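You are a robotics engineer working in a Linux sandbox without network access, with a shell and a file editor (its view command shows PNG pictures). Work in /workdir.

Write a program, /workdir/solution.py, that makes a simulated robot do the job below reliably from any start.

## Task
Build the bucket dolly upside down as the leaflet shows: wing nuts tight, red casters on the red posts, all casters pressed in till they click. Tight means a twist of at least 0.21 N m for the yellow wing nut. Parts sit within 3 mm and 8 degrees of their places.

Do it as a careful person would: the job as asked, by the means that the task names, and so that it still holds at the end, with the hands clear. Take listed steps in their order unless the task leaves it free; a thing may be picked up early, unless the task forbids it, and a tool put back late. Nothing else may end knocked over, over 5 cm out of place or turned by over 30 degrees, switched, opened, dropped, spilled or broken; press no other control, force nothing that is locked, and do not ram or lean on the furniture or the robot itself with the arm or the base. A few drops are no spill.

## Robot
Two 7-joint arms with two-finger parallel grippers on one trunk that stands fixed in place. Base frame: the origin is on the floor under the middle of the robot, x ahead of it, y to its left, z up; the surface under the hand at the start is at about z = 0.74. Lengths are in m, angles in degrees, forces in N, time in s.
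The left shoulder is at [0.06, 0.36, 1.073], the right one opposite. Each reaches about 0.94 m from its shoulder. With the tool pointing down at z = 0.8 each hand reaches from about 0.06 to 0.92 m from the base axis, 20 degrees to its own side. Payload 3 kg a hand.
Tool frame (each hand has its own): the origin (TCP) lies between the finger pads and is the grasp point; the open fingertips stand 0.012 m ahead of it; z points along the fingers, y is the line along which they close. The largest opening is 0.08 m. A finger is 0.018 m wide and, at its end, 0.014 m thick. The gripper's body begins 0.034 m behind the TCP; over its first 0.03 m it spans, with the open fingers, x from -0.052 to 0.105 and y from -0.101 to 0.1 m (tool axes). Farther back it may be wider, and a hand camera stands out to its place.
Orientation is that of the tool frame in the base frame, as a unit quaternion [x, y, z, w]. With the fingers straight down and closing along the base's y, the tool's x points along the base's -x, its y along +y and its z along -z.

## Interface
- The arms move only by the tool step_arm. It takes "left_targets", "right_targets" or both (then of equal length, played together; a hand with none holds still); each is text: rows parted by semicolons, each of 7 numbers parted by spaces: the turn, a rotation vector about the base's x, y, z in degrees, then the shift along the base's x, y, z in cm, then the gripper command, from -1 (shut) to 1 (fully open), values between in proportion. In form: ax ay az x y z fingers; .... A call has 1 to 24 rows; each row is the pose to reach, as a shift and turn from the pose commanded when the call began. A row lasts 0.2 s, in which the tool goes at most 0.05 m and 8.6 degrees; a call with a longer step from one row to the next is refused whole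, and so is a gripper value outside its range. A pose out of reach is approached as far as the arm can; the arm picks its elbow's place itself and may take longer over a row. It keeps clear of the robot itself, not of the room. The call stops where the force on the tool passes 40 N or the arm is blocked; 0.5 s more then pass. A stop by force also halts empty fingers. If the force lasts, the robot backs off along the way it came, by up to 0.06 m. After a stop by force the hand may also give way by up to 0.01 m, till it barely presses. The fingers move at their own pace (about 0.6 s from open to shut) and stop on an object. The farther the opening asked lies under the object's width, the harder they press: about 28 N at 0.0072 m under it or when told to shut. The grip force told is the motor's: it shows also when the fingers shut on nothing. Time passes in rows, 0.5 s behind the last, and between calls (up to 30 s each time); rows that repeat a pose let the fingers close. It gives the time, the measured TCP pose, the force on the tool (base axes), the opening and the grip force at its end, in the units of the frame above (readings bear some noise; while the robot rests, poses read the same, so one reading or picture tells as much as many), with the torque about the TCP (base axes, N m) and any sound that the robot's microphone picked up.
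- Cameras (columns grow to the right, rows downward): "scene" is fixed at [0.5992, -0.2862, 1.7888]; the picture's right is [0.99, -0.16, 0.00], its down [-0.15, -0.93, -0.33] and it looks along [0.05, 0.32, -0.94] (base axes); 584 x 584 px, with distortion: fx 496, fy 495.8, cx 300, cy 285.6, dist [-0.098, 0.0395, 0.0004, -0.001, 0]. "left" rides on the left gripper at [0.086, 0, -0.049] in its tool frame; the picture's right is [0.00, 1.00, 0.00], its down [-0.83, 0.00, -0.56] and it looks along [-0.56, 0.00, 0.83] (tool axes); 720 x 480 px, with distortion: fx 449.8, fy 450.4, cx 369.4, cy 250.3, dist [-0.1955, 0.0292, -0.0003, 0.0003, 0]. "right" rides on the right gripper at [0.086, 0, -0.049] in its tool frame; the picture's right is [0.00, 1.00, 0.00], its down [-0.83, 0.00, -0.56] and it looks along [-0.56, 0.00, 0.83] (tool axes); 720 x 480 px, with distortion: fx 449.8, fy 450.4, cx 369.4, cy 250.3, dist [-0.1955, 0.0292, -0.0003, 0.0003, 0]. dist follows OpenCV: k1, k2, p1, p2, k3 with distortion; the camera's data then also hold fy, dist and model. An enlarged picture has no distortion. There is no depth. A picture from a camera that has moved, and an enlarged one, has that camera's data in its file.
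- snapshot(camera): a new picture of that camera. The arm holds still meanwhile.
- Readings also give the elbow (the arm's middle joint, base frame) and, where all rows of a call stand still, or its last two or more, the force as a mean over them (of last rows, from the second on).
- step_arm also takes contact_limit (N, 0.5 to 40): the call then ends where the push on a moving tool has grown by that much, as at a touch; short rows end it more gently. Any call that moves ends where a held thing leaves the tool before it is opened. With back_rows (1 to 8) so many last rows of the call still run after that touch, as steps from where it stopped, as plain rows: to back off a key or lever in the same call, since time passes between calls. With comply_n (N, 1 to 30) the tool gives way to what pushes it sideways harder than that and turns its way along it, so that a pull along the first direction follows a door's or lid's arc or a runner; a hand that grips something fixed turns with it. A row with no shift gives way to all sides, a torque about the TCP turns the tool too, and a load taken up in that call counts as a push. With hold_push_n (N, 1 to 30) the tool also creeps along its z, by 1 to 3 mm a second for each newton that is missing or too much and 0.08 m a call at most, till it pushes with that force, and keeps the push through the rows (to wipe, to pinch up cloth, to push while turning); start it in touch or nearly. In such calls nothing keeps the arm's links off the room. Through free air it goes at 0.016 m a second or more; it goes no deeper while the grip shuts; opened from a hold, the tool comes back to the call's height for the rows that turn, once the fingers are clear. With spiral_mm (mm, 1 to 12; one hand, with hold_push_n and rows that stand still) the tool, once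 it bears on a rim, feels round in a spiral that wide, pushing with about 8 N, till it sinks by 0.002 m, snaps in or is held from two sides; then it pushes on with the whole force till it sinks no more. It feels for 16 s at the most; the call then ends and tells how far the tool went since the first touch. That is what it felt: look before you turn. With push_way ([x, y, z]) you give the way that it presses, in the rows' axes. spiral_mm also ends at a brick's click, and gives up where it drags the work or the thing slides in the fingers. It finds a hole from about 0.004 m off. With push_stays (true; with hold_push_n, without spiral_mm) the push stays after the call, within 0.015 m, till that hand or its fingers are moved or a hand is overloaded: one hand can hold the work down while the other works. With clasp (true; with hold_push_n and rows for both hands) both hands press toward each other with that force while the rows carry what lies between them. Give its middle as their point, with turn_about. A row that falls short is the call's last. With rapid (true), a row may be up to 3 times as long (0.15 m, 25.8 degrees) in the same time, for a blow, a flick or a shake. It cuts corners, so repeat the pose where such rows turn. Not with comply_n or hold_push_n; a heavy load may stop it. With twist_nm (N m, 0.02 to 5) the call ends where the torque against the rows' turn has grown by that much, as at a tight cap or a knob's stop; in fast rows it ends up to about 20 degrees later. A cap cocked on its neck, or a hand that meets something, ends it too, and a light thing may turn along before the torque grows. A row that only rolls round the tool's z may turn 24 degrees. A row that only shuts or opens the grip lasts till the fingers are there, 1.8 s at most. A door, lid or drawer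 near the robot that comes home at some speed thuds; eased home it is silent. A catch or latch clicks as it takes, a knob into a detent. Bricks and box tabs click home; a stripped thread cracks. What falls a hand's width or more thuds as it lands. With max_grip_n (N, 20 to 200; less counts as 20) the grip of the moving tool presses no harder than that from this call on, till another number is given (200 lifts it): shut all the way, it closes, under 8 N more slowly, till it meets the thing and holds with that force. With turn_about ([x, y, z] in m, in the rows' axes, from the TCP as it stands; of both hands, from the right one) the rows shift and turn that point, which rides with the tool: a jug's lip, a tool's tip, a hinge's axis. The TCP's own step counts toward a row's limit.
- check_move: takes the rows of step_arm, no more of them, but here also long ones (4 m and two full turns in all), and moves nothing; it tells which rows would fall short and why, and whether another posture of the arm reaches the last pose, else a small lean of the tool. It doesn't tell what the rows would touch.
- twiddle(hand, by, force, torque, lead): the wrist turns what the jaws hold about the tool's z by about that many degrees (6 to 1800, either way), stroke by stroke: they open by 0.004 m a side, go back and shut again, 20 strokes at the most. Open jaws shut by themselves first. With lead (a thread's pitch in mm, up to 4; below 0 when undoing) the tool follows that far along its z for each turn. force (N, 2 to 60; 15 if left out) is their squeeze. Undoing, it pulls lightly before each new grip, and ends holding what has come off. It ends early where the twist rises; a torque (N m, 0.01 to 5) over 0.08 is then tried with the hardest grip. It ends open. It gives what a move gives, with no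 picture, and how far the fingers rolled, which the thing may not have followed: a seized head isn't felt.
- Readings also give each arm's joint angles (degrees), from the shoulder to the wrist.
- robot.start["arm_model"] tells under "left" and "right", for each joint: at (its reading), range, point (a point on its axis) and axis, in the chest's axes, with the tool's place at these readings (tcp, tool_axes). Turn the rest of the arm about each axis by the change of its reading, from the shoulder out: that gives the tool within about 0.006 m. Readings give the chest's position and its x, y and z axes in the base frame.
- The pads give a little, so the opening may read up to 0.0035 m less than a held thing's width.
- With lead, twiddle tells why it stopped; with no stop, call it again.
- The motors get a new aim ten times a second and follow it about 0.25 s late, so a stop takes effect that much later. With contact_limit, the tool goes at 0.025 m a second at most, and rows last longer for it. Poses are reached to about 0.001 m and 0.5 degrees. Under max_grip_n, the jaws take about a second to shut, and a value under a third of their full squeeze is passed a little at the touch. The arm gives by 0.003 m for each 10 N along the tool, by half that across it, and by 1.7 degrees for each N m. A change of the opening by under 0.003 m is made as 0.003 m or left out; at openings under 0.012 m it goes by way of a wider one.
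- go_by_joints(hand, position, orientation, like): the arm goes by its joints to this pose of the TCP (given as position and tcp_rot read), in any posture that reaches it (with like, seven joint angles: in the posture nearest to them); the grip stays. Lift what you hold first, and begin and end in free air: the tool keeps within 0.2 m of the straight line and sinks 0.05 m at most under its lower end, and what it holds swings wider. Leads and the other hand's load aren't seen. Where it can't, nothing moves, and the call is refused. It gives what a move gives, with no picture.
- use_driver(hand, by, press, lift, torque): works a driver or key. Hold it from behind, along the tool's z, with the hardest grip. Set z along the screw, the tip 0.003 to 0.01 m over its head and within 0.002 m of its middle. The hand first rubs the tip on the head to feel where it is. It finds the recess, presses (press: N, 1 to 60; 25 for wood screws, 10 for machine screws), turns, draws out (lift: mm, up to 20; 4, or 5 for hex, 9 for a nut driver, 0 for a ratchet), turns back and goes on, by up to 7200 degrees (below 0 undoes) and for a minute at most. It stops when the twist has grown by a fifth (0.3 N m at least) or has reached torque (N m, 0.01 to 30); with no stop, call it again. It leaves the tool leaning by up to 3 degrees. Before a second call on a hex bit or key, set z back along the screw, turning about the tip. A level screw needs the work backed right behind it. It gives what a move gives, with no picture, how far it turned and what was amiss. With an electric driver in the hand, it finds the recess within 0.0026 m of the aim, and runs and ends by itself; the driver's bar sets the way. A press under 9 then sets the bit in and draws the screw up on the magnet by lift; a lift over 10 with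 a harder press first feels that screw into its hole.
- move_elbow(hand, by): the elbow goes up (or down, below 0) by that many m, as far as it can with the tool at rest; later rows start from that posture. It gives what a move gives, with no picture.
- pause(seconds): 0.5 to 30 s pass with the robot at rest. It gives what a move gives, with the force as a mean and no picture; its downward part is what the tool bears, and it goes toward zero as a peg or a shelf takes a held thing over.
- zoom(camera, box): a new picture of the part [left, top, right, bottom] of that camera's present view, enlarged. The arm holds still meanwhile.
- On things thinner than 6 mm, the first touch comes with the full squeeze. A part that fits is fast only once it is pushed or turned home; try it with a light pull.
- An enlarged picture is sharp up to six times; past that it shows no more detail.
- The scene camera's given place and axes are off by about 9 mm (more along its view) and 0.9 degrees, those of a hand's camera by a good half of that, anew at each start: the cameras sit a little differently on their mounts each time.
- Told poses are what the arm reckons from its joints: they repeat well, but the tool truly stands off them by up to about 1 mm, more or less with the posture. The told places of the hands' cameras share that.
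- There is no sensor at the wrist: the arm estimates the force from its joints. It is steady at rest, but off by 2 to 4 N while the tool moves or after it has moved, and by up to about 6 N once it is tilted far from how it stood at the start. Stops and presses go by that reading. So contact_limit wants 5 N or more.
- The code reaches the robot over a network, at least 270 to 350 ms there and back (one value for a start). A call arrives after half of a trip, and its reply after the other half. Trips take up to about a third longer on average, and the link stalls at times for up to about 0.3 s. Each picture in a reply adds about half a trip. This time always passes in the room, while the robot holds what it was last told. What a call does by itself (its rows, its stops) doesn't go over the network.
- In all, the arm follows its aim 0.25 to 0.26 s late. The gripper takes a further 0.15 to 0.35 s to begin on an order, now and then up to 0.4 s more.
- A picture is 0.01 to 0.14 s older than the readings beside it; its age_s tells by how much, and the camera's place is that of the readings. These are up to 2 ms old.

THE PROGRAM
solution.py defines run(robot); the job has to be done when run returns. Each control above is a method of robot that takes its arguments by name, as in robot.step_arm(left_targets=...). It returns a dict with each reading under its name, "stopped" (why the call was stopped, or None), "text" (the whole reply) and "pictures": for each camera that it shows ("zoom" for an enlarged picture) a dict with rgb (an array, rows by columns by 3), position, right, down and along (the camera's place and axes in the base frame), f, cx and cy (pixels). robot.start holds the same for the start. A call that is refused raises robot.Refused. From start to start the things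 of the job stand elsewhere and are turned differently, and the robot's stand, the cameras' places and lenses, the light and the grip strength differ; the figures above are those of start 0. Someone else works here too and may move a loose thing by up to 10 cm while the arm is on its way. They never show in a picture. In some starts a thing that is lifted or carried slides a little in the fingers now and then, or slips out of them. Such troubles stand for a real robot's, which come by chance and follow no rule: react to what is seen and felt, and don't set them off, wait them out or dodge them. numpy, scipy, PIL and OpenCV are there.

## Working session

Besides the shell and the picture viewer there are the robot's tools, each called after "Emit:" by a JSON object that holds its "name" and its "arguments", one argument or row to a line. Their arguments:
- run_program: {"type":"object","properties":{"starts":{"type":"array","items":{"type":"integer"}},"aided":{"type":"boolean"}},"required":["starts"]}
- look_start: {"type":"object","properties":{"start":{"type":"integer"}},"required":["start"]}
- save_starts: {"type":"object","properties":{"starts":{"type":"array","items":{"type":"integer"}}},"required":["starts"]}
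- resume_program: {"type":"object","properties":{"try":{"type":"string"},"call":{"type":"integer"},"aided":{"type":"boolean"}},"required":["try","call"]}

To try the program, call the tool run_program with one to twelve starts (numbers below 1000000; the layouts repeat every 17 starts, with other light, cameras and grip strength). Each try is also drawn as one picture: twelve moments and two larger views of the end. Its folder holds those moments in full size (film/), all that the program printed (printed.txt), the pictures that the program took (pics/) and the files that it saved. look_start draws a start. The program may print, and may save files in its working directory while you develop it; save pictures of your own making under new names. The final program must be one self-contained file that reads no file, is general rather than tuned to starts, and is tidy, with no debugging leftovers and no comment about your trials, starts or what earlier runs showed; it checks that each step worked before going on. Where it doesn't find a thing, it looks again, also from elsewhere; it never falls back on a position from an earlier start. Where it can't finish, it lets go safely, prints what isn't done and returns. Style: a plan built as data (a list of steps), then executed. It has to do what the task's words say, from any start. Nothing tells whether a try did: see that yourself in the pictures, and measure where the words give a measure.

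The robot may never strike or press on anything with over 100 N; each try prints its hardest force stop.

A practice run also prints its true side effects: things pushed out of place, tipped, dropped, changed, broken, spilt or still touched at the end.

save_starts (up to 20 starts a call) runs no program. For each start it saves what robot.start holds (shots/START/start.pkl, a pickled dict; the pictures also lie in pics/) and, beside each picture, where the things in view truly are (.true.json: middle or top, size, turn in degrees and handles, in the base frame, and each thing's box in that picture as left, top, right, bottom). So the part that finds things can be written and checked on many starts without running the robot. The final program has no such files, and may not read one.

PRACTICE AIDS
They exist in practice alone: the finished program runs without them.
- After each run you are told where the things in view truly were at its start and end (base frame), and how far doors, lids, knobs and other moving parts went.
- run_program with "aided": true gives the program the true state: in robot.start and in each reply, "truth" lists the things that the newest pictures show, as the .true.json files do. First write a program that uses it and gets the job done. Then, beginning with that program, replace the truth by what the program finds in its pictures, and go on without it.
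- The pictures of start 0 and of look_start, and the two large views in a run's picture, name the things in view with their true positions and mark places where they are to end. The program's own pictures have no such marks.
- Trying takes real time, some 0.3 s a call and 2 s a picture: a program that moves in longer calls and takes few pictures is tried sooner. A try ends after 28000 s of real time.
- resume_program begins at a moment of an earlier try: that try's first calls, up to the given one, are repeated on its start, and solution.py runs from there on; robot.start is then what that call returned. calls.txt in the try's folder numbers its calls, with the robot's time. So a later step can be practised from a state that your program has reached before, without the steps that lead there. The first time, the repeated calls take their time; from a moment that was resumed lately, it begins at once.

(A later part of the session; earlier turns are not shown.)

```bash
cd /workdir; cat src/c_*.py src/d_*.py
```

```text
# ---------------------------------------------------------------- the kit (sizes in mm; z is each part's axis)

DECK = 36 * MM
POST_TOP = 66 * MM
STUD_TOP = 54.7 * MM
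BRACE_ARM = 5.6 * MM
SOCKET_BODY = 25 * MM
SOCKET_HEIGHT = 32 * MM
STEM = 27 * MM
WHEEL = np.array([13, 0, 36.2]) * MM
POSTS = [shift(*135 * MM * toward(90 + 72 * k)) for k in range(5)]
POST_COLOURS = ("blue", "blue", "red", "red", "blue")
STUDS = [shift(*58 * MM * toward(90 + 120 * k)) for k in range(3)]
PEGS = [shift(x * MM, y * MM) for x, y in ((-130, 50), (-130, 0), (-130, -50), (-80, 50), (-80, 0))]
CUPS = [shift(64 * MM * k, 8 * MM) for k in range(-2, 3)]


def base_shape():
    solids = [lathe([(116.4, 0), (116.4, 35.8)], "blue", sides=60)]
    for k, (at, colour) in enumerate(zip(POSTS, POST_COLOURS)):
        solids += [lathe([(16.8, 35.8), (16.8, 66)], colour, at, 24), bore(9.5, 64.9, colour, at),
                   lathe([(18.9, 28.6), (18.9, 35.8)], "blue", at, 20),
                   block((108, 135), (-18.9, 18.9), (28.6, 35.8), "blue", spin(Z, 90 + 72 * k)),
                   block((82, 119), (-2, 2), (35.8, 44), "blue", spin(Z, 90 + 72 * k))]
    solids += [lathe([(2.4, 35.8), (2.4, 54), (1.8, 54.6)], "grey", at, 12) for at in STUDS]
    return Shape(solids, 3)


def brace_shape():
    solids = [lathe([(18, 0), (18, 21), (16, 23)], "grey")]
    for k, at in enumerate(STUDS):
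        solids += [block((8, 58), (-7.7, 7.7), (0, 5.6), "grey", spin(Z, 90 + 120 * k)),
                   lathe([(11.6, 0), (11.6, 5.6)], "grey", at, 24), bore(3.7, 5.6, "grey", at)]
    return Shape(solids, 2)


def nut_shape():
    wing = [(6.5, 1.7), (10.9, 1.7), (15, 8.7), (15, 18.3), (9, 18.3), (6.5, 12.3)]
    solids = [lathe([(8, 0), (8, 12.2)], "yellow"), bore(3.35, 12.3, "yellow")]
    return Shape(solids + [prism(wing, -1.95, 1.95, "yellow", spin(Z, a) @ spin(X, 90)) for a in (0, 180)], 1)


def socket_shape():
    return Shape([lathe([(8.3, 0), (9, 0.8), (9, 25)], "white"), lathe([(13, 25), (13, 31.8)], "white"),
                  bore(5.5, 30.9, "white")], 1.3)


def caster_shape(colour):
    axle = shift(*WHEEL) @ spin(X, 90)
    plate = [(-12.8, 8.2), (15, 8.2), (21, 37.1), (17.1, 42.9), (8.9, 42.9), (5.2, 37.1)]
    return Shape([lathe([(21, -10), (25, -6), (25, 6), (21, 10)], colour, axle, 32),
                  lathe([(3.6, -27), (5, -25.5), (5, 0)], "grey", sides=14), lathe([(16, 0), (16, 8.2)], "grey"),
                  lathe([(3.6, -15), (3.6, 15)], "grey", axle, 10),
                  prism(plate, 11.6, 14, "grey", spin(X, 90)), prism(plate, -14, -11.6, "grey", spin(X, 90))], 2)


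def tray_shape(long, wide, colour, fittings):
    walls = [block((2 - a, a - 2), (b - 2.3, b), (0, 12), colour, spin(Z, angle))
             for angle, (a, b) in zip((0, 90, 180, 270), 2 * [(long / 2, wide / 2), (wide / 2, long / 2)])]
    floor = block((2.3 - long / 2, long / 2 - 2.3), (2.3 - wide / 2, wide / 2 - 2.3), (0, 4), colour)
    return Shape([floor] + walls + fittings, 4)


def socket_tray_shape():
    return tray_shape(319.5, 169.5, "grey", [lathe([(4, 4), (4, 15)], "grey", at, 12) for at in PEGS])


def caster_tray_shape():
    cups = [(lathe([(11.7, 4), (11.7, 34)], "teal", at, 20), bore(5.7, 34, "teal", at)) for at in CUPS]
    return tray_shape(319.5, 109.5, "teal", list(itertools.chain(*cups)))


SHAPES = {"base": base_shape(), "socket tray": socket_tray_shape(), "caster tray": caster_tray_shape(),
          "brace": brace_shape(), "nut": nut_shape(), "socket": socket_shape(),
          "red caster": caster_shape("red"), "grey caster": caster_shape("grey")}


@dataclass(eq=False)
class Seat:
    """A place that takes a part. The heights count from where the part ends."""
    name: str
    kind: str
    at: np.ndarray
    turns: tuple
    mouth: float
    rests_at: float
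    let_go_at: float


ANY_TURN = tuple(range(0, 360, 15))
BRACE_SEATS = [Seat("the brace", "brace", shift(z=DECK), (0, 120, 240), 19 * MM, 0, 3 * MM)]
NUT_SEATS = [Seat(f"wing nut {k + 1}", "nut", at @ shift(z=DECK + BRACE_ARM), ANY_TURN[:12], 13 * MM, 6.5 * MM, 7.5 * MM)
             for k, at in enumerate(STUDS)]
SOCKET_SEATS = [Seat(f"socket {k + 1}", "socket", at @ shift(z=42.3 * MM), (0,), 24 * MM, 0, 9 * MM)
                for k, at in enumerate(POSTS)]
CASTER_SEATS = [Seat(f"caster {k + 1}", "red caster" if colour == "red" else "grey caster", at @ shift(z=75 * MM),
                     ANY_TURN, 26.5 * MM, 1.5 * MM, 10 * MM) for k, (at, colour) in enumerate(zip(POSTS, POST_COLOURS))]
CUP_SEATS = [Seat("a cup", "", at @ shift(z=34 * MM), ANY_TURN, 27 * MM, 0, 10 * MM) for at in CUPS]
OPEN_FLOOR = Seat("a free spot", "", np.eye(4), (0,), 0, 0, 2 * MM)
LAST_RESORT = Seat("a free spot", "", np.eye(4), (0,), 15 * MM, 0, 20 * MM)
SEATS = BRACE_SEATS + NUT_SEATS + SOCKET_SEATS + CASTER_SEATS
BENEATH = dict(zip(NUT_SEATS + CASTER_SEATS, 3 * BRACE_SEATS + SOCKET_SEATS))

DOWN = np.diag([-1.0, 1.0, -1.0])
Grasp = namedtuple("Grasp", "at width cost")
Kind = namedtuple("Kind", "count rests tumbled set_down symmetries grasps spans")


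def grasps(point, width, closings, pitches, back, cost=0.0, within=np.eye(4)):
    """Tool poses on a part: closing along its y turned by each closing, pitched about that line, from both sides."""
    rotations = [turn(Z, closing + side) @ turn(Y, pitch) @ DOWN
                 for closing, side, pitch in itertools.product(closings, (0, 180), pitches)]
    return [Grasp(within @ pose(r, (np.array(point) - back * r[:, 2]) * MM), width * MM, cost) for r in rotations]


def span_of(point, width, closing):
    """A line across a part between two faces that the fingers can pinch."""
    return Grasp(pose(aligning(Y, closing), np.array(point) * MM), width * MM, 0.0)


def lying(tilts, rolls):
    """Ways to lie, each with the turn about the vertical after which it looks the same."""
    return [(turn(X, angle) @ turn(Z, roll), 360) for angle in tilts for roll in rolls]


def either_way(*angles):
    return sorted({sign * angle for angle in angles for sign in (-1, 1)})


def caster_kind(count):
    by_axle = grasps((9, 0, 33), 30, [0], either_way(0, 10, 20, 30, 45, 60, 75, 90, 105), 3)
    by_tread = [grasp for about in (-20, 0, 20, 40) for grasp in
                grasps((0, 0, 0), 50, [90], either_way(35, 40, 45, 50, 60, 75, 90, 105, 120, 135), 4,
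                       0.3 + abs(about) / 60, shift(*WHEEL) @ spin(Y, about))]
    by_stem = grasps((0, 0, -13), 10, range(0, 180, 30), either_way(60, 75, 90, 105, 120, 135), 4, 1.5)
    rests = lying([0], [0]) + lying((80, 96, 114), either_way(0, 25, 55, 90, 125, 155) + [180])
    spans = ([span_of((9, 0, 33), 30, Y)] + [span_of(WHEEL / MM + 17 * turn(Y, -angle) @ X, 20, Y) for angle in (0, 45, 90, 135)]
             + [span_of((13, y, 36.2), 50, turn(Y, angle) @ X) for y in (-4, 0, 4) for angle in range(-60, 61, 15)]
             + [span_of((13, y, 30.6), 61.2, Z) for y in (-4, 0, 4)]
             + [span_of((0, 0, z), width, toward(angle)) for z, width in ((4, 32), (-12, 10), (-21, 10)) for angle in ANY_TURN[:12:2]])
    set_down = [turn(X, 91), turn(X, -91), turn(Y, 59), turn(Y, -97.7)]
    return Kind(count, rests, lying((55, 140), range(0, 360, 45)), set_down, [0], by_axle + by_tread + by_stem, spans)


def nut_kind():
    pitches = either_way(0, 10, 20, 30, 45, 60, 75, 90, 110, 130, 150, 165) + [180]
    holds = [grasp for back in (8, 10, 12.5) for grasp in
             grasps((0, 0, 9), 16, [0], pitches, back, (back - 8) / 6) + grasps((0, 0, 12), 30, [90], pitches, back, back / 6)]
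    spans = [span_of((0, 0, 8), 16, Y), span_of((0, 0, 14), 30, X)] + [span_of((x, 0, 14), 4, Y) for x in (-12, 12)]
    return Kind(3, [(np.eye(3), 180)], lying((45, 70, 90, 115, 140, 175), range(0, 180, 30)),
                [np.eye(3), turn(X, 90)], [0, 180], holds, spans)


def socket_kind():
    pitches = either_way(0, 10, 20, 30, 40, 47, 60, 75, 90, 110, 130, 140, 160) + [180]
    by_flange = grasps((0, 0, 28), 26, [0], pitches, 7)
    by_body = grasps((0, 0, 10), 18, [0], [p for p in pitches if abs(p) >= 90], 7, 0.5)
    spans = ([span_of((0, 0, z), width, toward(angle)) for z, width in ((28.5, 26), (12, 18)) for angle in ANY_TURN[:12]]
             + [span_of(7 * toward(angle) + 16 * Z, 32, Z) for angle in ANY_TURN[::2]])
    return Kind(5, [(np.eye(3), 1)], lying((81, 100), [0]) + [(turn(X, 180), 1)], [np.eye(3), turn(X, 81)],
                ANY_TURN, by_flange + by_body, spans)


def brace_kind():
    by_hub = grasps((0, 0, 18), 36, range(0, 180, 15), either_way(0, 10, 20, 30, 40), 4)
    spans = ([span_of((0, 0, 15), 36, toward(angle)) for angle in ANY_TURN[:12]]
             + [span_of(38 * toward(angle + 90) + 3 * Z, 15.4, toward(angle)) for angle in (0, 120, 240)])
    return Kind(1, [(np.eye(3), 120)], lying((12,), range(0, 120, 30)), [np.eye(3)], [0], by_hub, spans)


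KINDS = {"brace": brace_kind(), "socket": socket_kind(), "nut": nut_kind(),
         "red caster": caster_kind(2), "grey caster": caster_kind(3)}
POST_GRASPS = [grasp for at in POSTS for grasp in grasps((0, 0, 58), 33.6, range(0, 180, 15), either_way(0, 12, 24), 3, 0, at)]
SKEWS = [(np.eye(4), 0)] + [(spin(unit(axis), sign * angle), angle / 12) for sign in (-1, 1)
                            for axis, angle in ((X, 15), (Z, 15), (Z, 35), (Z + X, 20), (Z - X, 20))]
PAD_SPOTS = [(x, z) for x in (-6, 0, 6) for z in (0, 4, 7.5, 10)]


@functools.cache
def makeshift_grasps(kind):
    """Less firm holds for a part that lies awkwardly: at the pads' edges, or askew so that closing turns the part.

    Gives the tool's poses on the part before and after closing, the widths before and after, and the costs."""
    points, columns = evenly(SHAPES[kind].points, 600), []
    sides = np.array([spin(Y, angle) for angle in range(0, 360, 10)])
    for span, (x, z) in itertools.product(KINDS[kind].spans, PAD_SPOTS):
        spot = shift(-x * MM, 0, -z * MM)
        square, usable = span.at @ sides @ spot, True
        for skew, cost in SKEWS:
            tools = span.at @ sides @ skew @ spot
            u, v, w = np.moveaxis((points - tools[:, None, :3, 3]) @ tools[:, :3, :3], 2, 0)
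            between = (np.abs(u) < 10 * MM) & (w < 12.5 * MM)
            low, high = np.where(between, v, 0).min(axis=1), np.where(between, v, 0).max(axis=1)
            if cost == 0:
                usable = (high - low < span.width + MM) & ~((np.abs(u) < 0.025) & (w < -0.03)).any(axis=1)
            tools[:, :3, 3] += (low + high)[:, None] / 2 * tools[:, :3, 1]
            keep = usable & (high - low < 0.073)
            for flip in (np.eye(4), spin(Z, 180)):
                columns.append((tools[keep] @ flip, square[keep] @ flip, np.maximum(high - low, span.width)[keep],
                                np.full(keep.sum(), span.width), np.full(keep.sum(), cost + 2 * (z / 10) ** 2 + abs(x) / 8)))
    return [np.concatenate(column) for column in zip(*columns)]

# ---------------------------------------------------------------- pictures

def soft(value, width):
    return np.clip(0.5 + value / (2 * width), 0, 1)


class View:
    """One picture with its camera. The mount is the camera's true place within its told one."""

    def __init__(self, picture, camera):
        self.camera = camera
        axes = Rotation.from_matrix(np.array([picture[k] for k in ("right", "down", "along")]).T).as_matrix()
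        self.told = pose(axes, picture["position"])
        self.f = np.array([picture["f"], picture.get("fy", picture["f"])])
        self.centre = np.array([picture["cx"], picture["cy"]]) - 0.5
        self.dist = np.array(picture.get("dist", np.zeros(5)), float)
        self.rgb = np.asarray(picture["rgb"])
        self.size = np.array(self.rgb.shape[1::-1])
        self.smooth = cv2.GaussianBlur(self.rgb.astype(np.float32), (0, 0), 0.8)
        self.blockers = []
        self._colours = None

    @property
    def place(self):
        return self.told @ self.camera.mount

    @property
    def eye(self):
        return self.place[:3, 3]

    def pixels_of_local(self, q):
        xy = q[..., :2] / np.maximum(q[..., 2:], 1e-3)
        x, y = xy[..., 0], xy[..., 1]
        r2 = np.minimum(x * x + y * y, 2.0)
        k1, k2, p1, p2, k3 = self.dist
        gain = 1 + r2 * (k1 + r2 * (k2 + r2 * k3))
        bent = np.stack([x * gain + 2 * p1 * x * y + p2 * (r2 + 2 * x * x),
                         y * gain + p1 * (r2 + 2 * y * y) + 2 * p2 * x * y], axis=-1)
        return bent * self.f + self.centre

    def pixels(self, points):
        return self.pixels_of_local(apply(inverse(self.place), points))

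    def rays(self, pixels):
        matrix = np.array([[self.f[0], 0, self.centre[0]], [0, self.f[1], self.centre[1]], [0, 0, 1]])
        xy = cv2.undistortPointsIter(np.asarray(pixels, float).reshape(-1, 1, 2), matrix, self.dist, None, None,
                                     (cv2.TERM_CRITERIA_COUNT, 30, 0)).reshape(-1, 2)
        return unit(np.c_[xy, np.ones(len(xy))]) @ self.place[:3, :3].T

    def on_level(self, pixels, height):
        rays = self.rays(pixels)
        return self.eye + rays * ((height - self.eye[2]) / np.minimum(rays[:, 2], -1e-3))[:, None]

    def inside(self, pixels, border=2):
        return np.all((pixels >= border) & (pixels <= self.size - 1 - border), axis=-1)

    def shows(self, points):
        """Which points no blocker hides."""
        free = np.ones(len(points), bool)
        for shape, at in self.blockers:
            free[free] = ~shape.hides(apply(inverse(at), points[free]), apply(inverse(at), self.eye), 1.5 * MM)
        return free

    def pixel_size(self, point):
        return length(point - self.eye) / self.f[0]

    @property
    def colours(self):
        """For each pixel, how much it looks like each of COLOURS (0 to 1)."""
        if self._colours is None:
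            r, g, b = np.log(self.smooth + 10).transpose(2, 0, 1)
            warm, cool = r - g, b - g
            neutral = soft(0.15 - np.abs(warm), 0.05) * soft(cool + 0.2, 0.06) * soft(0.2 - cool, 0.05)
            maps = dict(grey=neutral, white=neutral,
                        red=soft(warm - 0.52, 0.1) * soft(cool + 0.4, 0.1),
                        blue=soft(cool - 0.27, 0.08) * soft(-warm - 0.02, 0.1),
                        yellow=soft(-cool - 0.72, 0.12) * soft(0.42 - warm, 0.08),
                        teal=soft(-warm - 0.3, 0.1) * soft(0.18 - cool, 0.06))
            self._colours = np.dstack([maps[name] for name in COLOURS])
        return self._colours


def sample(image, pixels):
    """Bilinear values of an image at a (rows, columns, 2) array of pixels."""
    pixels = np.asarray(pixels, np.float32)
    return cv2.remap(image, pixels[..., 0], pixels[..., 1], cv2.INTER_LINEAR, borderMode=cv2.BORDER_REPLICATE)


def nearest(image, pixels):
    u = np.clip(np.rint(pixels[..., 0]), 0, image.shape[1] - 1).astype(int)
    v = np.clip(np.rint(pixels[..., 1]), 0, image.shape[0] - 1).astype(int)
    return image[v, u]
```

```bash
cd /workdir; cat src/e_*.py src/f_*.py
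```

```text
# ---------------------------------------------------------------- fitting shapes to the edges in pictures

Edges = namedtuple("Edges", "view index normal found weight in_frame")


def find_edges(view, shape, at, reach):
    """Looks across each visible edge of the shape, within reach (m), for its match in the picture."""
    index, outward = shape.seen_edges(apply(inverse(at), view.eye))
    points = apply(at, shape.points[index])
    pixels = view.pixels(points)
    keep = view.inside(pixels, 3)
    in_frame = keep.sum()
    keep[keep] = view.shows(points[keep])
    if keep.sum() < 8:
        return None
    index, outward, points, pixels = index[keep], outward[keep], points[keep], pixels[keep]
    step = view.pixels(points + 0.2 * MM * shape.along[index] @ at[:3, :3].T) - pixels
    along = unit(step)
    normal = np.c_[along[:, 1], -along[:, 0]]
    off = np.sum((view.pixels(points + 0.2 * MM * outward @ at[:3, :3].T) - pixels) * normal, axis=1)
    normal[off < 0] *= -1
    size = view.pixel_size(points.mean(axis=0))
    span = float(np.clip(reach / size, 1.6, 40))
    offsets = np.arange(-int(span) - 3, int(span) + 4)
    line = pixels[:, None] + offsets[None, :, None] * normal[:, None]
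    profile = sum(sample(view.smooth, line + k * along[:, None]) for k in (-1.5, 0, 1.5)) / 3
    change = np.linalg.norm(profile[:, 2:] - profile[:, :-2], axis=2)
    strength = change / (0.5 * profile[:, 1:-1].mean(axis=2) + 60)
    peak = (change[:, 1:-1] >= change[:, :-2]) & (change[:, 1:-1] > change[:, 2:])
    middle = offsets[2:-2]
    own = nearest(view.colours, line[:, :-4])[np.arange(len(index)), :, shape.colour[index]]
    fitting = np.where(outward.any(axis=1)[:, None], 0.35 + 0.65 * own, 1.0)
    merit = peak * np.sqrt(strength[:, 1:-1]) * fitting * np.exp(-0.5 * (middle / (0.7 * span)) ** 2)
    row, best = np.arange(len(index)), merit.argmax(axis=1)
    before, top, after = (change[row, best + k] for k in range(3))
    fine = np.clip(0.5 * (before - after) / np.minimum(before - 2 * top + after, -1e-6), -0.5, 0.5)
    weight = peak[row, best] * np.clip((strength[row, best + 1] - 0.03) / 0.12, 0, 1) * fitting[row, best]
    foreshortening = np.clip(np.linalg.norm(step, axis=1) * size / (0.2 * MM), 0, 1)
    return Edges(view, index, normal, pixels + (middle[best] + fine)[:, None] * normal,
                 np.c_[weight * foreshortening, foreshortening], in_frame)


def edge_misses(edges, points, at):
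    """Pixels from each model edge to its match, and their slopes for moves of the thing and of the camera."""
    view = edges.view
    to_camera = inverse(view.place) @ at
    local = apply(to_camera, points)
    pixels = view.pixels_of_local(local)
    slope = np.stack([np.sum((view.pixels_of_local(local + 1e-5 * axis) - pixels) * edges.normal, axis=1)
                      for axis in np.eye(3)], axis=1) / 1e-5
    own = slope @ to_camera[:3, :3]
    return (np.sum((edges.found - pixels) * edges.normal, axis=1),
            np.c_[np.cross(points, own), own], -np.c_[np.cross(local, slope), slope])


def spread(turn_degrees, shift_mm):
    """How far a pose may be off, about and along each axis."""
    return np.r_[np.radians(turn_degrees) * np.ones(3), np.asarray(shift_mm) * MM * np.ones(3)]


UPRIGHT = spread((0.02, 0.02, 60), 50)
FIXED = spread(0.005, 0.01)
ARM_ERROR = spread(0.06, 0.3)
MOUNT_ERROR = spread(0.8, 8)


def fit(shape, at, views, reaches, doubt, axes=None, calibrate=None):
    """Moves the shape onto the edges in the views; with calibrate, that camera's mount is fitted too.

    The doubt holds for the shape's middle, in the given axes (else the base frame's)."""
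    frame = expected = pose(axes, apply(at, shape.middle))
    within = inverse(frame) @ at
    points = apply(within, shape.points)
    prior = np.r_[doubt, MOUNT_ERROR] ** -2.0
    for reach in reaches:
        matches = [e for e in (find_edges(v, shape, frame @ within, reach * MM) for v in views) if e is not None]
        for _ in range(3):
            normal = np.diag(prior)
            pull = -prior * np.r_[six_of(inverse(expected) @ frame), six_of(calibrate.mount if calibrate else pose())]
            for edges in matches:
                miss, by_thing, by_camera = edge_misses(edges, points[edges.index], frame)
                scale = max(0.8, 0.35 * reach * MM / edges.view.pixel_size(frame[:3, 3]))
                weight = edges.weight[:, 0] / (1 + (miss / scale) ** 2) ** 2 / (2 * scale) ** 2
                slopes = np.c_[by_thing, by_camera * (edges.view.camera is calibrate), by_camera]
                h, g = slopes.T @ (slopes * weight[:, None]), slopes.T @ (weight * miss)
                gain = h[:12, 12:] @ np.linalg.inv(h[12:, 12:] + np.diag(edges.view.camera.shake ** -2.0))
                normal += h[:12, :12] - gain @ h[12:, :12]
                pull += g[:12] - gain @ g[12:]
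            step = np.linalg.solve(normal, pull)
            frame = frame @ small_motion(step[:6])
            if calibrate:
                calibrate.mount = calibrate.mount @ small_motion(step[6:])
    return frame @ within


def reconcile(shape, poses, views):
    """From a thing's pose as each view of one camera alone gives it, finds that camera's mount and the one true pose."""
    points, camera = evenly(shape.points, 30), views[0].camera
    pixels = np.array([view.pixels(apply(at, points)) for at, view in zip(poses, views)])

    def placed(values):
        camera.mount = small_motion(values[:6] * MOUNT_ERROR)
        return shift(*values[6:9] * MM) @ poses[0] @ spin(Z, values[9])

    def misses(values):
        at = placed(values)
        return np.r_[(np.array([view.pixels(apply(at, points)) for view in views]) - pixels).ravel() / 3, values[:6]]

    return placed(optimize.least_squares(misses, np.zeros(10)).x)


def edge_tally(shape, at, view, tolerance=0.6):
    """How many of the shape's edge points the picture shows within the tolerance (mm), should show, and frames."""
    size = view.pixel_size(at[:3, 3])
    limit = max(0.9, tolerance * MM / size)
    edges = find_edges(view, shape, at, 2 * limit * size)
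    if edges is None:
        return 0.0, 0.0, 0
    miss = edge_misses(edges, shape.points[edges.index], at)[0]
    met = np.minimum(2 * edges.weight[:, 0], edges.weight[:, 1]) * np.exp(-0.5 * (miss / limit) ** 2)
    return met.sum(), edges.weight[:, 1].sum(), edges.in_frame


def match_quality(shape, at, view, tolerance=0.6):
    met, due, framed = edge_tally(shape, at, view, tolerance)
    return met / max(due, 0.4 * framed) if max(due, 0.4 * framed) > 15 else 0.0


# ---------------------------------------------------------------- searching a picture for a shape

class Grid:
    """Square cells on a level, indexed by x and y."""

    def __init__(self, low, high, step):
        self.low, self.step = np.array(low[:2], float), step
        self.size = tuple(np.ceil((np.array(high[:2]) - self.low) / step).astype(int) + 1)

    def cells(self, points):
        index = np.rint((points[..., :2] - self.low) / self.step).astype(int)
        return np.clip(index[..., 0], 0, self.size[0] - 1), np.clip(index[..., 1], 0, self.size[1] - 1)

    def points(self, height):
        x, y = np.meshgrid(*(self.low[k] + self.step * np.arange(self.size[k]) for k in (0, 1)), indexing="ij")
        return np.dstack([x, y, np.full(x.shape, height)])

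    def disc(self, radius):
        return cv2.getStructuringElement(cv2.MORPH_ELLIPSE, (2 * int(round(radius / self.step)) + 1,) * 2)


TABLE = 0.74
ROOM = Grid((0.2, -0.95), (1.3, 0.95), 2 * MM)
SLANTS = 8


def edge_responses(picture):
    """For each of SLANTS directions, how well an edge that runs that way shows at or beside each cell."""
    slopes = [cv2.Sobel(picture, cv2.CV_32F, *order, scale=0.25) for order in ((0, 1), (1, 0))]
    strongest = np.argmax(slopes[0] ** 2 + slopes[1] ** 2, axis=2)[..., None]
    dx, dy = (np.take_along_axis(slope, strongest, axis=2)[..., 0] for slope in slopes)
    strength = np.clip((np.hypot(dx, dy) / (0.5 * picture.mean(axis=2) + 60) - 0.03) / 0.14, 0, 1)
    across = np.arctan2(dy, dx)
    sharp = [np.float32(strength * np.sin(across - np.pi * k / SLANTS) ** 4) for k in range(SLANTS)]
    return np.array([0.5 * (s + cv2.dilate(s, np.ones((3, 3)))) for s in sharp])


def on_plane(points, eye, level):
    return eye + (points - eye) * ((level - eye[2]) / (points[..., 2:] - eye[2]))


def templates(shape, rotations, cores, eye, level, grid):
    """For the shape at each pose, which map to read at which cell beside its core's: edges, then faces."""
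    lines = np.argmax(np.einsum("tij,ti->tj", rotations, eye - cores) @ SIGHT_LINES.T, axis=1)
    used, which = np.unique(lines, return_inverse=True)
    edge, along, face, colour = (np.array(column)[which] for column in zip(*(shape.sight(k) for k in used)))
    turned = rotations.transpose(0, 2, 1)
    edge, face = ((points - shape.core) @ turned + cores[:, None] for points in (edge, face))
    run = on_plane(edge + MM * along @ turned, eye, level) - on_plane(edge, eye, level)
    slant = np.rint(np.arctan2(run[..., 1], run[..., 0]) * SLANTS / np.pi).astype(int) % SLANTS
    centre = on_plane(cores[:1], eye, level)

    def flat_index(layer, points):
        offset = np.rint((on_plane(points, eye, level) - centre) / grid.step).astype(int)
        return (layer * grid.size[0] + offset[..., 0]) * grid.size[1] + offset[..., 1]

    return flat_index(slant, edge), flat_index(SLANTS + colour, face)


def grouped(cells, side):
    """The cells' indices, square by square."""
    squares = (cells // max(side, 4)) @ (10000, 1)
    return [np.flatnonzero(squares == square) for square in np.unique(squares)]


def candidates(view, shape, rests, floor, centre, span, free, table, count):
    """The likeliest poses of the shape within span of the centre, resting on the floor in one of these ways.

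    Its core must lie on a free cell of the room, and what shows beside the table counts for little."""
    step = float(np.clip(shape.radius / 25, MM, 4 * MM))
    rotations = np.array([turn(Z, yaw) @ rest for rest, period in rests
                          for yaw in np.arange(0, period, np.degrees(3 * step / shape.radius))])
    heights = floor - ((shape.corners - shape.core) @ rotations[:, 2].T).min(axis=0)
    level, border = float(np.median(heights)), 2.5 * shape.radius
    grid = Grid(centre - span - border, centre + span + border, step)
    points = grid.points(level)
    pixels = view.pixels(points)
    framed = view.inside(pixels) * (0.3 + 0.7 * table[ROOM.cells(on_plane(points, view.eye, TABLE))])
    blur = max(0.4 * step / view.pixel_size(centre), 0.1)
    picture = sample(cv2.GaussianBlur(view.smooth, (0, 0), blur), pixels)
    maps = np.float32(np.vstack([edge_responses(picture), nearest(view.colours, pixels).transpose(2, 0, 1)]) * framed)
    window = (int(0.6 * shape.radius / step),) * 2
    likely = ((cv2.blur(maps[SLANTS + shape.solids[0].colour], window) > 0.3) & (free[ROOM.cells(points)] > 0)
              & (cv2.blur(maps[:SLANTS].max(axis=0), (2 * window[0],) * 2) > 0.06)
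              & (np.abs(points - centre)[..., :2].max(axis=2) < span))
    cells = np.argwhere(likely)
    if len(rotations) > 400:
        cells = cells[cells.sum(axis=1) % 2 == 0]
    scored = []
    for patch in grouped(cells, 0.07 * length(view.eye - centre) / step):
        spots, flat = points[tuple(cells[patch].T)], cells[patch] @ (grid.size[1], 1)
        cores = on_plane(spots.mean(axis=0), view.eye, heights[:, None])
        edges, faces = (sum(maps.take(column[:, None] + flat, mode="clip") for column in index.T) / index.shape[1]
                        for index in templates(shape, rotations, cores, view.eye, level, grid))
        scores = edges * (0.2 + 0.8 * faces)
        for part in grouped(cells[patch], shape.radius / step):
            for best in np.argsort(-scores[:, part].max(axis=1))[:20]:
                k = part[scores[best, part].argmax()]
                scored.append((scores[best, k], on_plane(spots[k], view.eye, heights[best]), rotations[best]))
    chosen = []
    for _, core, rotation in sorted(scored, key=lambda entry: -entry[0]):
        at = pose(rotation, core - rotation @ shape.core)
        near = [p for p in chosen if length(apply(p, shape.core) - core) < 0.4 * shape.radius]
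        if len(near) < 4 and all(turn_between(p, at) > 25 for p in near):
            chosen.append(at)
        if len(chosen) == count:
            break
    return chosen


def sight_of(shape, at, view):
    return shape.sight(int(np.argmax(SIGHT_LINES @ (apply(inverse(at), view.eye) - shape.middle))))


def colour_match(shape, at, view):
    """How much the shape's faces have their own colours in the picture."""
    sight = sight_of(shape, at, view)
    points = apply(at, sight.face)
    pixels = view.pixels(points)
    keep = view.inside(pixels) & view.shows(points)
    return float(nearest(view.colours, pixels)[keep, sight.colour[keep]].mean()) if keep.sum() > 2 else 0.8


def likeness(shape, at, view):
    return match_quality(shape, at, view) * min(1.0, 0.3 + colour_match(shape, at, view))
```

```bash
cd /workdir; cat src/g_*.py
```

```text
# ---------------------------------------------------------------- the arms

class Trouble(Exception):
    """Something went wrong that another attempt may mend."""


CAMERA_IN_TOOL = pose(np.array([Y, unit([-0.8273, 0, -0.5619]), unit([-0.5619, 0, 0.8273])]).T, (0.086, 0, -0.0488))
UPPER_ARM, FOREARM, FOREARM_KINK, WRIST_OFFSET, WRIST_TO_TOOL = 0.3266, 0.3928, np.radians(12.1), 0.088, 0.207
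TWIST_MIDDLE, TWIST_RANGE = -45.0, 158.0
WIDEST = 0.08
ROW_SHIFT, ROW_TURN, ROW_ROLL, MOST_ROWS = 0.045, 8.0, 22.6, 21

FINGER = Shape([prism([(0, -34), (27, -34), (27, -24), (14, 12), (0, 12)], -9.5, 9.5, "grey", pose(np.array([Y, Z, X]).T))], 10)

Posture = namedtuple("Posture", "wrist forearm hinge slack bend twist")


def pointing(yaw, lean=(0.0, 0.0)):
    """The tool turned by yaw about the vertical, then leant by so many degrees toward x and y."""
    return turn((lean[1], -lean[0], 0), 1) @ turn(Z, yaw) @ DOWN


def yaw_and_lean(tool):
    z = tool[:3, 2]
    return heading(aligning(z, -Z) @ -tool[:3, 0]), unit(z[:2]) * angle_between(z, -Z)


def straight(start, goal, stride=ROW_SHIFT):
    """Poses a row apart that lead from start to goal."""
    count = int(np.ceil(max(length(goal[:3, 3] - start[:3, 3]) / stride, turn_between(start, goal) / ROW_TURN, 1)))
    return [blend(start, goal, (k + 1) / count) for k in range(count)]


def near(a, b, distance, degrees):
    return length(a[:3, 3] - b[:3, 3]) < distance and turn_between(a, b) < degrees


class Camera:
    def __init__(self, name, shake):
        self.name, self.shake = name, shake
        self.mount = np.eye(4)

    def take(self, robot, box=None):
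        if box is None:
            return View(robot.snapshot(camera=self.name)["pictures"][self.name], self)
        return View(robot.zoom(camera=self.name, box=[int(v) for v in box])["pictures"]["zoom"], self)


class Arm:
    def __init__(self, robot, name):
        self.robot, self.name = robot, name
        self.side = 1 if name == "left" else -1
        self.shoulder = np.array([0.06, 0.36 * self.side, 1.073])
        self.parking = pose(pointing(50 * self.side), (0.3, 0.65 * self.side, 1.08))
        self.camera = Camera(name, ARM_ERROR)
        self.snaps = 0
        self.note(robot.start)
        self.opening = WIDEST
        self.parked_joints = None

    def note(self, reply):
        self.pose = pose(Rotation.from_quat(reply[self.name + "_tcp_rot"]).as_matrix(), reply[self.name + "_position"])
        self.measured = self.pose
        self.width = reply[self.name + "_width"]
        self.squeeze = reply[self.name + "_gripper_force"]
        self.force = np.array(reply[self.name + "_ft_force"])
        self.joints = np.array(reply[self.name + "_joint angles"])
        self.snaps += any(sound in str(reply.get("heard", "")) for sound in ("snap", "click"))

    def posture(self, tools):
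        """With the elbow up: the wrist's place and axes, the reach to spare, and the wrist's bend and twist."""
        x, z = tools[..., :3, 0], tools[..., :3, 2]
        flange = tools[..., :3, 3] - WRIST_TO_TOOL * z
        forearm = unit(flange - self.shoulder)
        for _ in range(5):
            ahead = unit(forearm - np.sum(forearm * z, axis=-1, keepdims=True) * z)
            wrist = flange - WRIST_OFFSET * ahead
            span = np.linalg.norm(wrist - self.shoulder, axis=-1, keepdims=True)
            along = (wrist - self.shoulder) / span
            cosine = (FOREARM ** 2 + span ** 2 - UPPER_ARM ** 2) / (2 * FOREARM * span)
            dip = np.arccos(np.clip(cosine, -1, 1)) + FOREARM_KINK
            forearm = np.cos(dip) * along - np.sin(dip) * unit(Z - along[..., 2:] * along)
        bend = np.degrees(np.arcsin(np.clip(np.sum(forearm * ahead, axis=-1), -1, 1)))
        outward = np.sum(ahead * unit((flange - self.shoulder) * (1, 1, 0)), axis=-1)
        twist = self.side * np.degrees(np.arctan2(np.sum(np.cross(ahead, x) * z, axis=-1), -np.sum(ahead * x, axis=-1)))
        return Posture(wrist, forearm, np.cross(ahead, z), UPPER_ARM + FOREARM - span[..., 0],
                       np.where(outward > -0.2, bend, -bend), wrapped(twist - TWIST_MIDDLE))

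    def reaches(self, tools, spare=0.0):
        posture = self.posture(tools)
        return ((posture.slack > (3 + spare) * MM) & (posture.bend > 10 + 2 * spare)
                & (np.abs(posture.twist) < TWIST_RANGE - 2 * spare))

    def inward(self, point):
        return unit((self.shoulder - point) * (1, 1, 0))

    def raised(self, tool, height):
        """The tool at that height or above, drawn in as far as the reach demands."""
        if height <= tool[2, 3]:
            return tool
        tool = shift(z=height - tool[2, 3]) @ tool
        return shift(*max(0.0, 1.2 * (4 * MM - self.posture(tool).slack)) * self.inward(tool[:3, 3])) @ tool

    def fingers(self):
        """The fingers as shapes that hide things from the camera."""
        return [(FINGER, self.pose @ spin(Z, angle) @ shift(y=self.width / 2)) for angle in (0, 180)]

    @staticmethod
    def rows_text(steps):
        return "; ".join(" ".join(f"{v:.4f}" for v in (*rotation, *(100 * np.asarray(move)), 2 * opening / WIDEST - 1))
                         for rotation, move, opening in steps)

    def steps_to(self, poses):
        return [(Rotation.from_matrix(p[:3, :3] @ self.pose[:3, :3].T).as_rotvec(degrees=True),
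                 p[:3, 3] - self.pose[:3, 3], self.opening) for p in poses]

    def play(self, steps, **options):
        """Runs rows of (turn, shift, opening); tells whether a limit that was asked for ended them."""
        rotation, move, opening = steps[-1]
        aim = pose(turn(rotation, 1) @ self.pose[:3, :3], self.pose[:3, 3] + move)
        reply = self.robot.step_arm(**{self.name + "_targets": self.rows_text(steps)}, **options)
        self.note(reply)
        self.opening = opening
        stopped = reply["stopped"] or ""
        if "out of reach" in reply["text"]:
            raise Trouble(f"the {self.name} arm fell short")
        if stopped and "asked" not in stopped and "twist_nm" not in options:
            raise Trouble(stopped)
        if not stopped and "hold_push_n" not in options and near(self.pose, aim, 2.5 * MM, 2):
            self.pose = aim
        return bool(stopped)

    def follow(self, poses):
        """Goes along the poses through free air, and makes sure that it got there."""
        for part in np.array_split(np.array(poses), int(np.ceil(len(poses) / MOST_ROWS))):
            rows = [row for a, b in zip([self.pose, *part], part) for row in ([b] if near(a, b, 0.0495, 8.5) else straight(a, b))]
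            if len(rows) > MOST_ROWS + 3:
                self.follow(rows)
            else:
                self.play(self.steps_to(rows))
            if not near(self.pose, part[-1], 0.012, 5):
                raise Trouble(f"the {self.name} hand was held up")

    def home_in(self, goal):
        """Makes up for what the last move missed."""
        self.pose = self.measured
        if not near(self.pose, goal, 0.5 * MM, 0.5):
            self.go(goal)

    def go(self, goal, stride=ROW_SHIFT):
        self.follow(straight(self.pose, goal, stride))

    def go_by_joints(self, goal, like=None):
        options = {} if like is None else {"like": [float(angle) for angle in like]}
        self.note(self.robot.go_by_joints(hand=self.name, position=goal[:3, 3].tolist(),
                                          orientation=Rotation.from_matrix(goal[:3, :3]).as_quat().tolist(), **options))

    def feel(self, goal, limit=8.0):
        """Goes to the goal until it meets something; tells how far short it stayed."""
        for _ in range(5):
            before = length(goal[:3, 3] - self.pose[:3, 3])
            if not self.play(self.steps_to(straight(self.pose, goal, max(0.005, before / MOST_ROWS))), contact_limit=limit):
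                return 0.0
            left = length(goal[:3, 3] - self.pose[:3, 3])
            if left < 1.2 * MM or before - left < 1.5 * MM:
                break
        return left

    def grip(self, opening):
        self.play([(np.zeros(3), np.zeros(3), float(np.clip(opening, 0, WIDEST)))])

    @staticmethod
    def roll_steps(start, end, opening, rise=(0.0, 0.0), rate=ROW_ROLL):
        """Rows that turn the upright tool from one angle and height to another."""
        shares = np.linspace(0, 1, int(np.ceil(abs(end - start) / rate + 1e-6)) + 1)[1:]
        return [((start + k * (end - start)) * Z, (rise[0] + k * (rise[1] - rise[0])) * Z, opening) for k in shares]

    def look(self):
        view = self.camera.take(self.robot)
        self.pose = view.told @ inverse(CAMERA_IN_TOOL)
        return view

    def facing(self, point, distance, yaw, lean=(0.0, 0.0)):
        """The tool pose at which the hand's camera looks at the point from that far."""
        rotation = pointing(yaw, lean)
        return pose(rotation, point - rotation @ (distance * CAMERA_IN_TOOL[:3, 2] + CAMERA_IN_TOOL[:3, 3]))

    def swings(self, start, goal):
        """Ways from start to goal for which the arm's joints suffice: direct or drawn in, either way round."""
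        (yaw, lean), (last_yaw, last_lean) = yaw_and_lean(start), yaw_and_lean(goal)
        short = wrapped(last_yaw - yaw)
        for swing, drawn_in in itertools.product((short, short - np.copysign(360, short)), (0, 0.03, 0.06, 0.15)):
            way = goal[:3, 3] - start[:3, 3]
            count = int(np.ceil(max((length(way) + 2 * drawn_in) / ROW_SHIFT,
                                    np.hypot(swing, length(last_lean - lean)) / ROW_TURN, 1)))
            poses = []
            for share in np.linspace(0, 1, count + 1):
                at, bulge = start[:3, 3] + share * way, np.sin(np.pi * share)
                at = at + drawn_in * bulge * self.inward(at)
                leaning = (lean + share * (last_lean - lean)) * (1 - bulge * min(drawn_in / 0.1, 1))
                poses.append(pose(pointing(yaw + share * swing, leaning), at))
            if count == 1 or self.reaches(np.array(poses[1:-1]), -2).all():
                yield np.array(poses)
```

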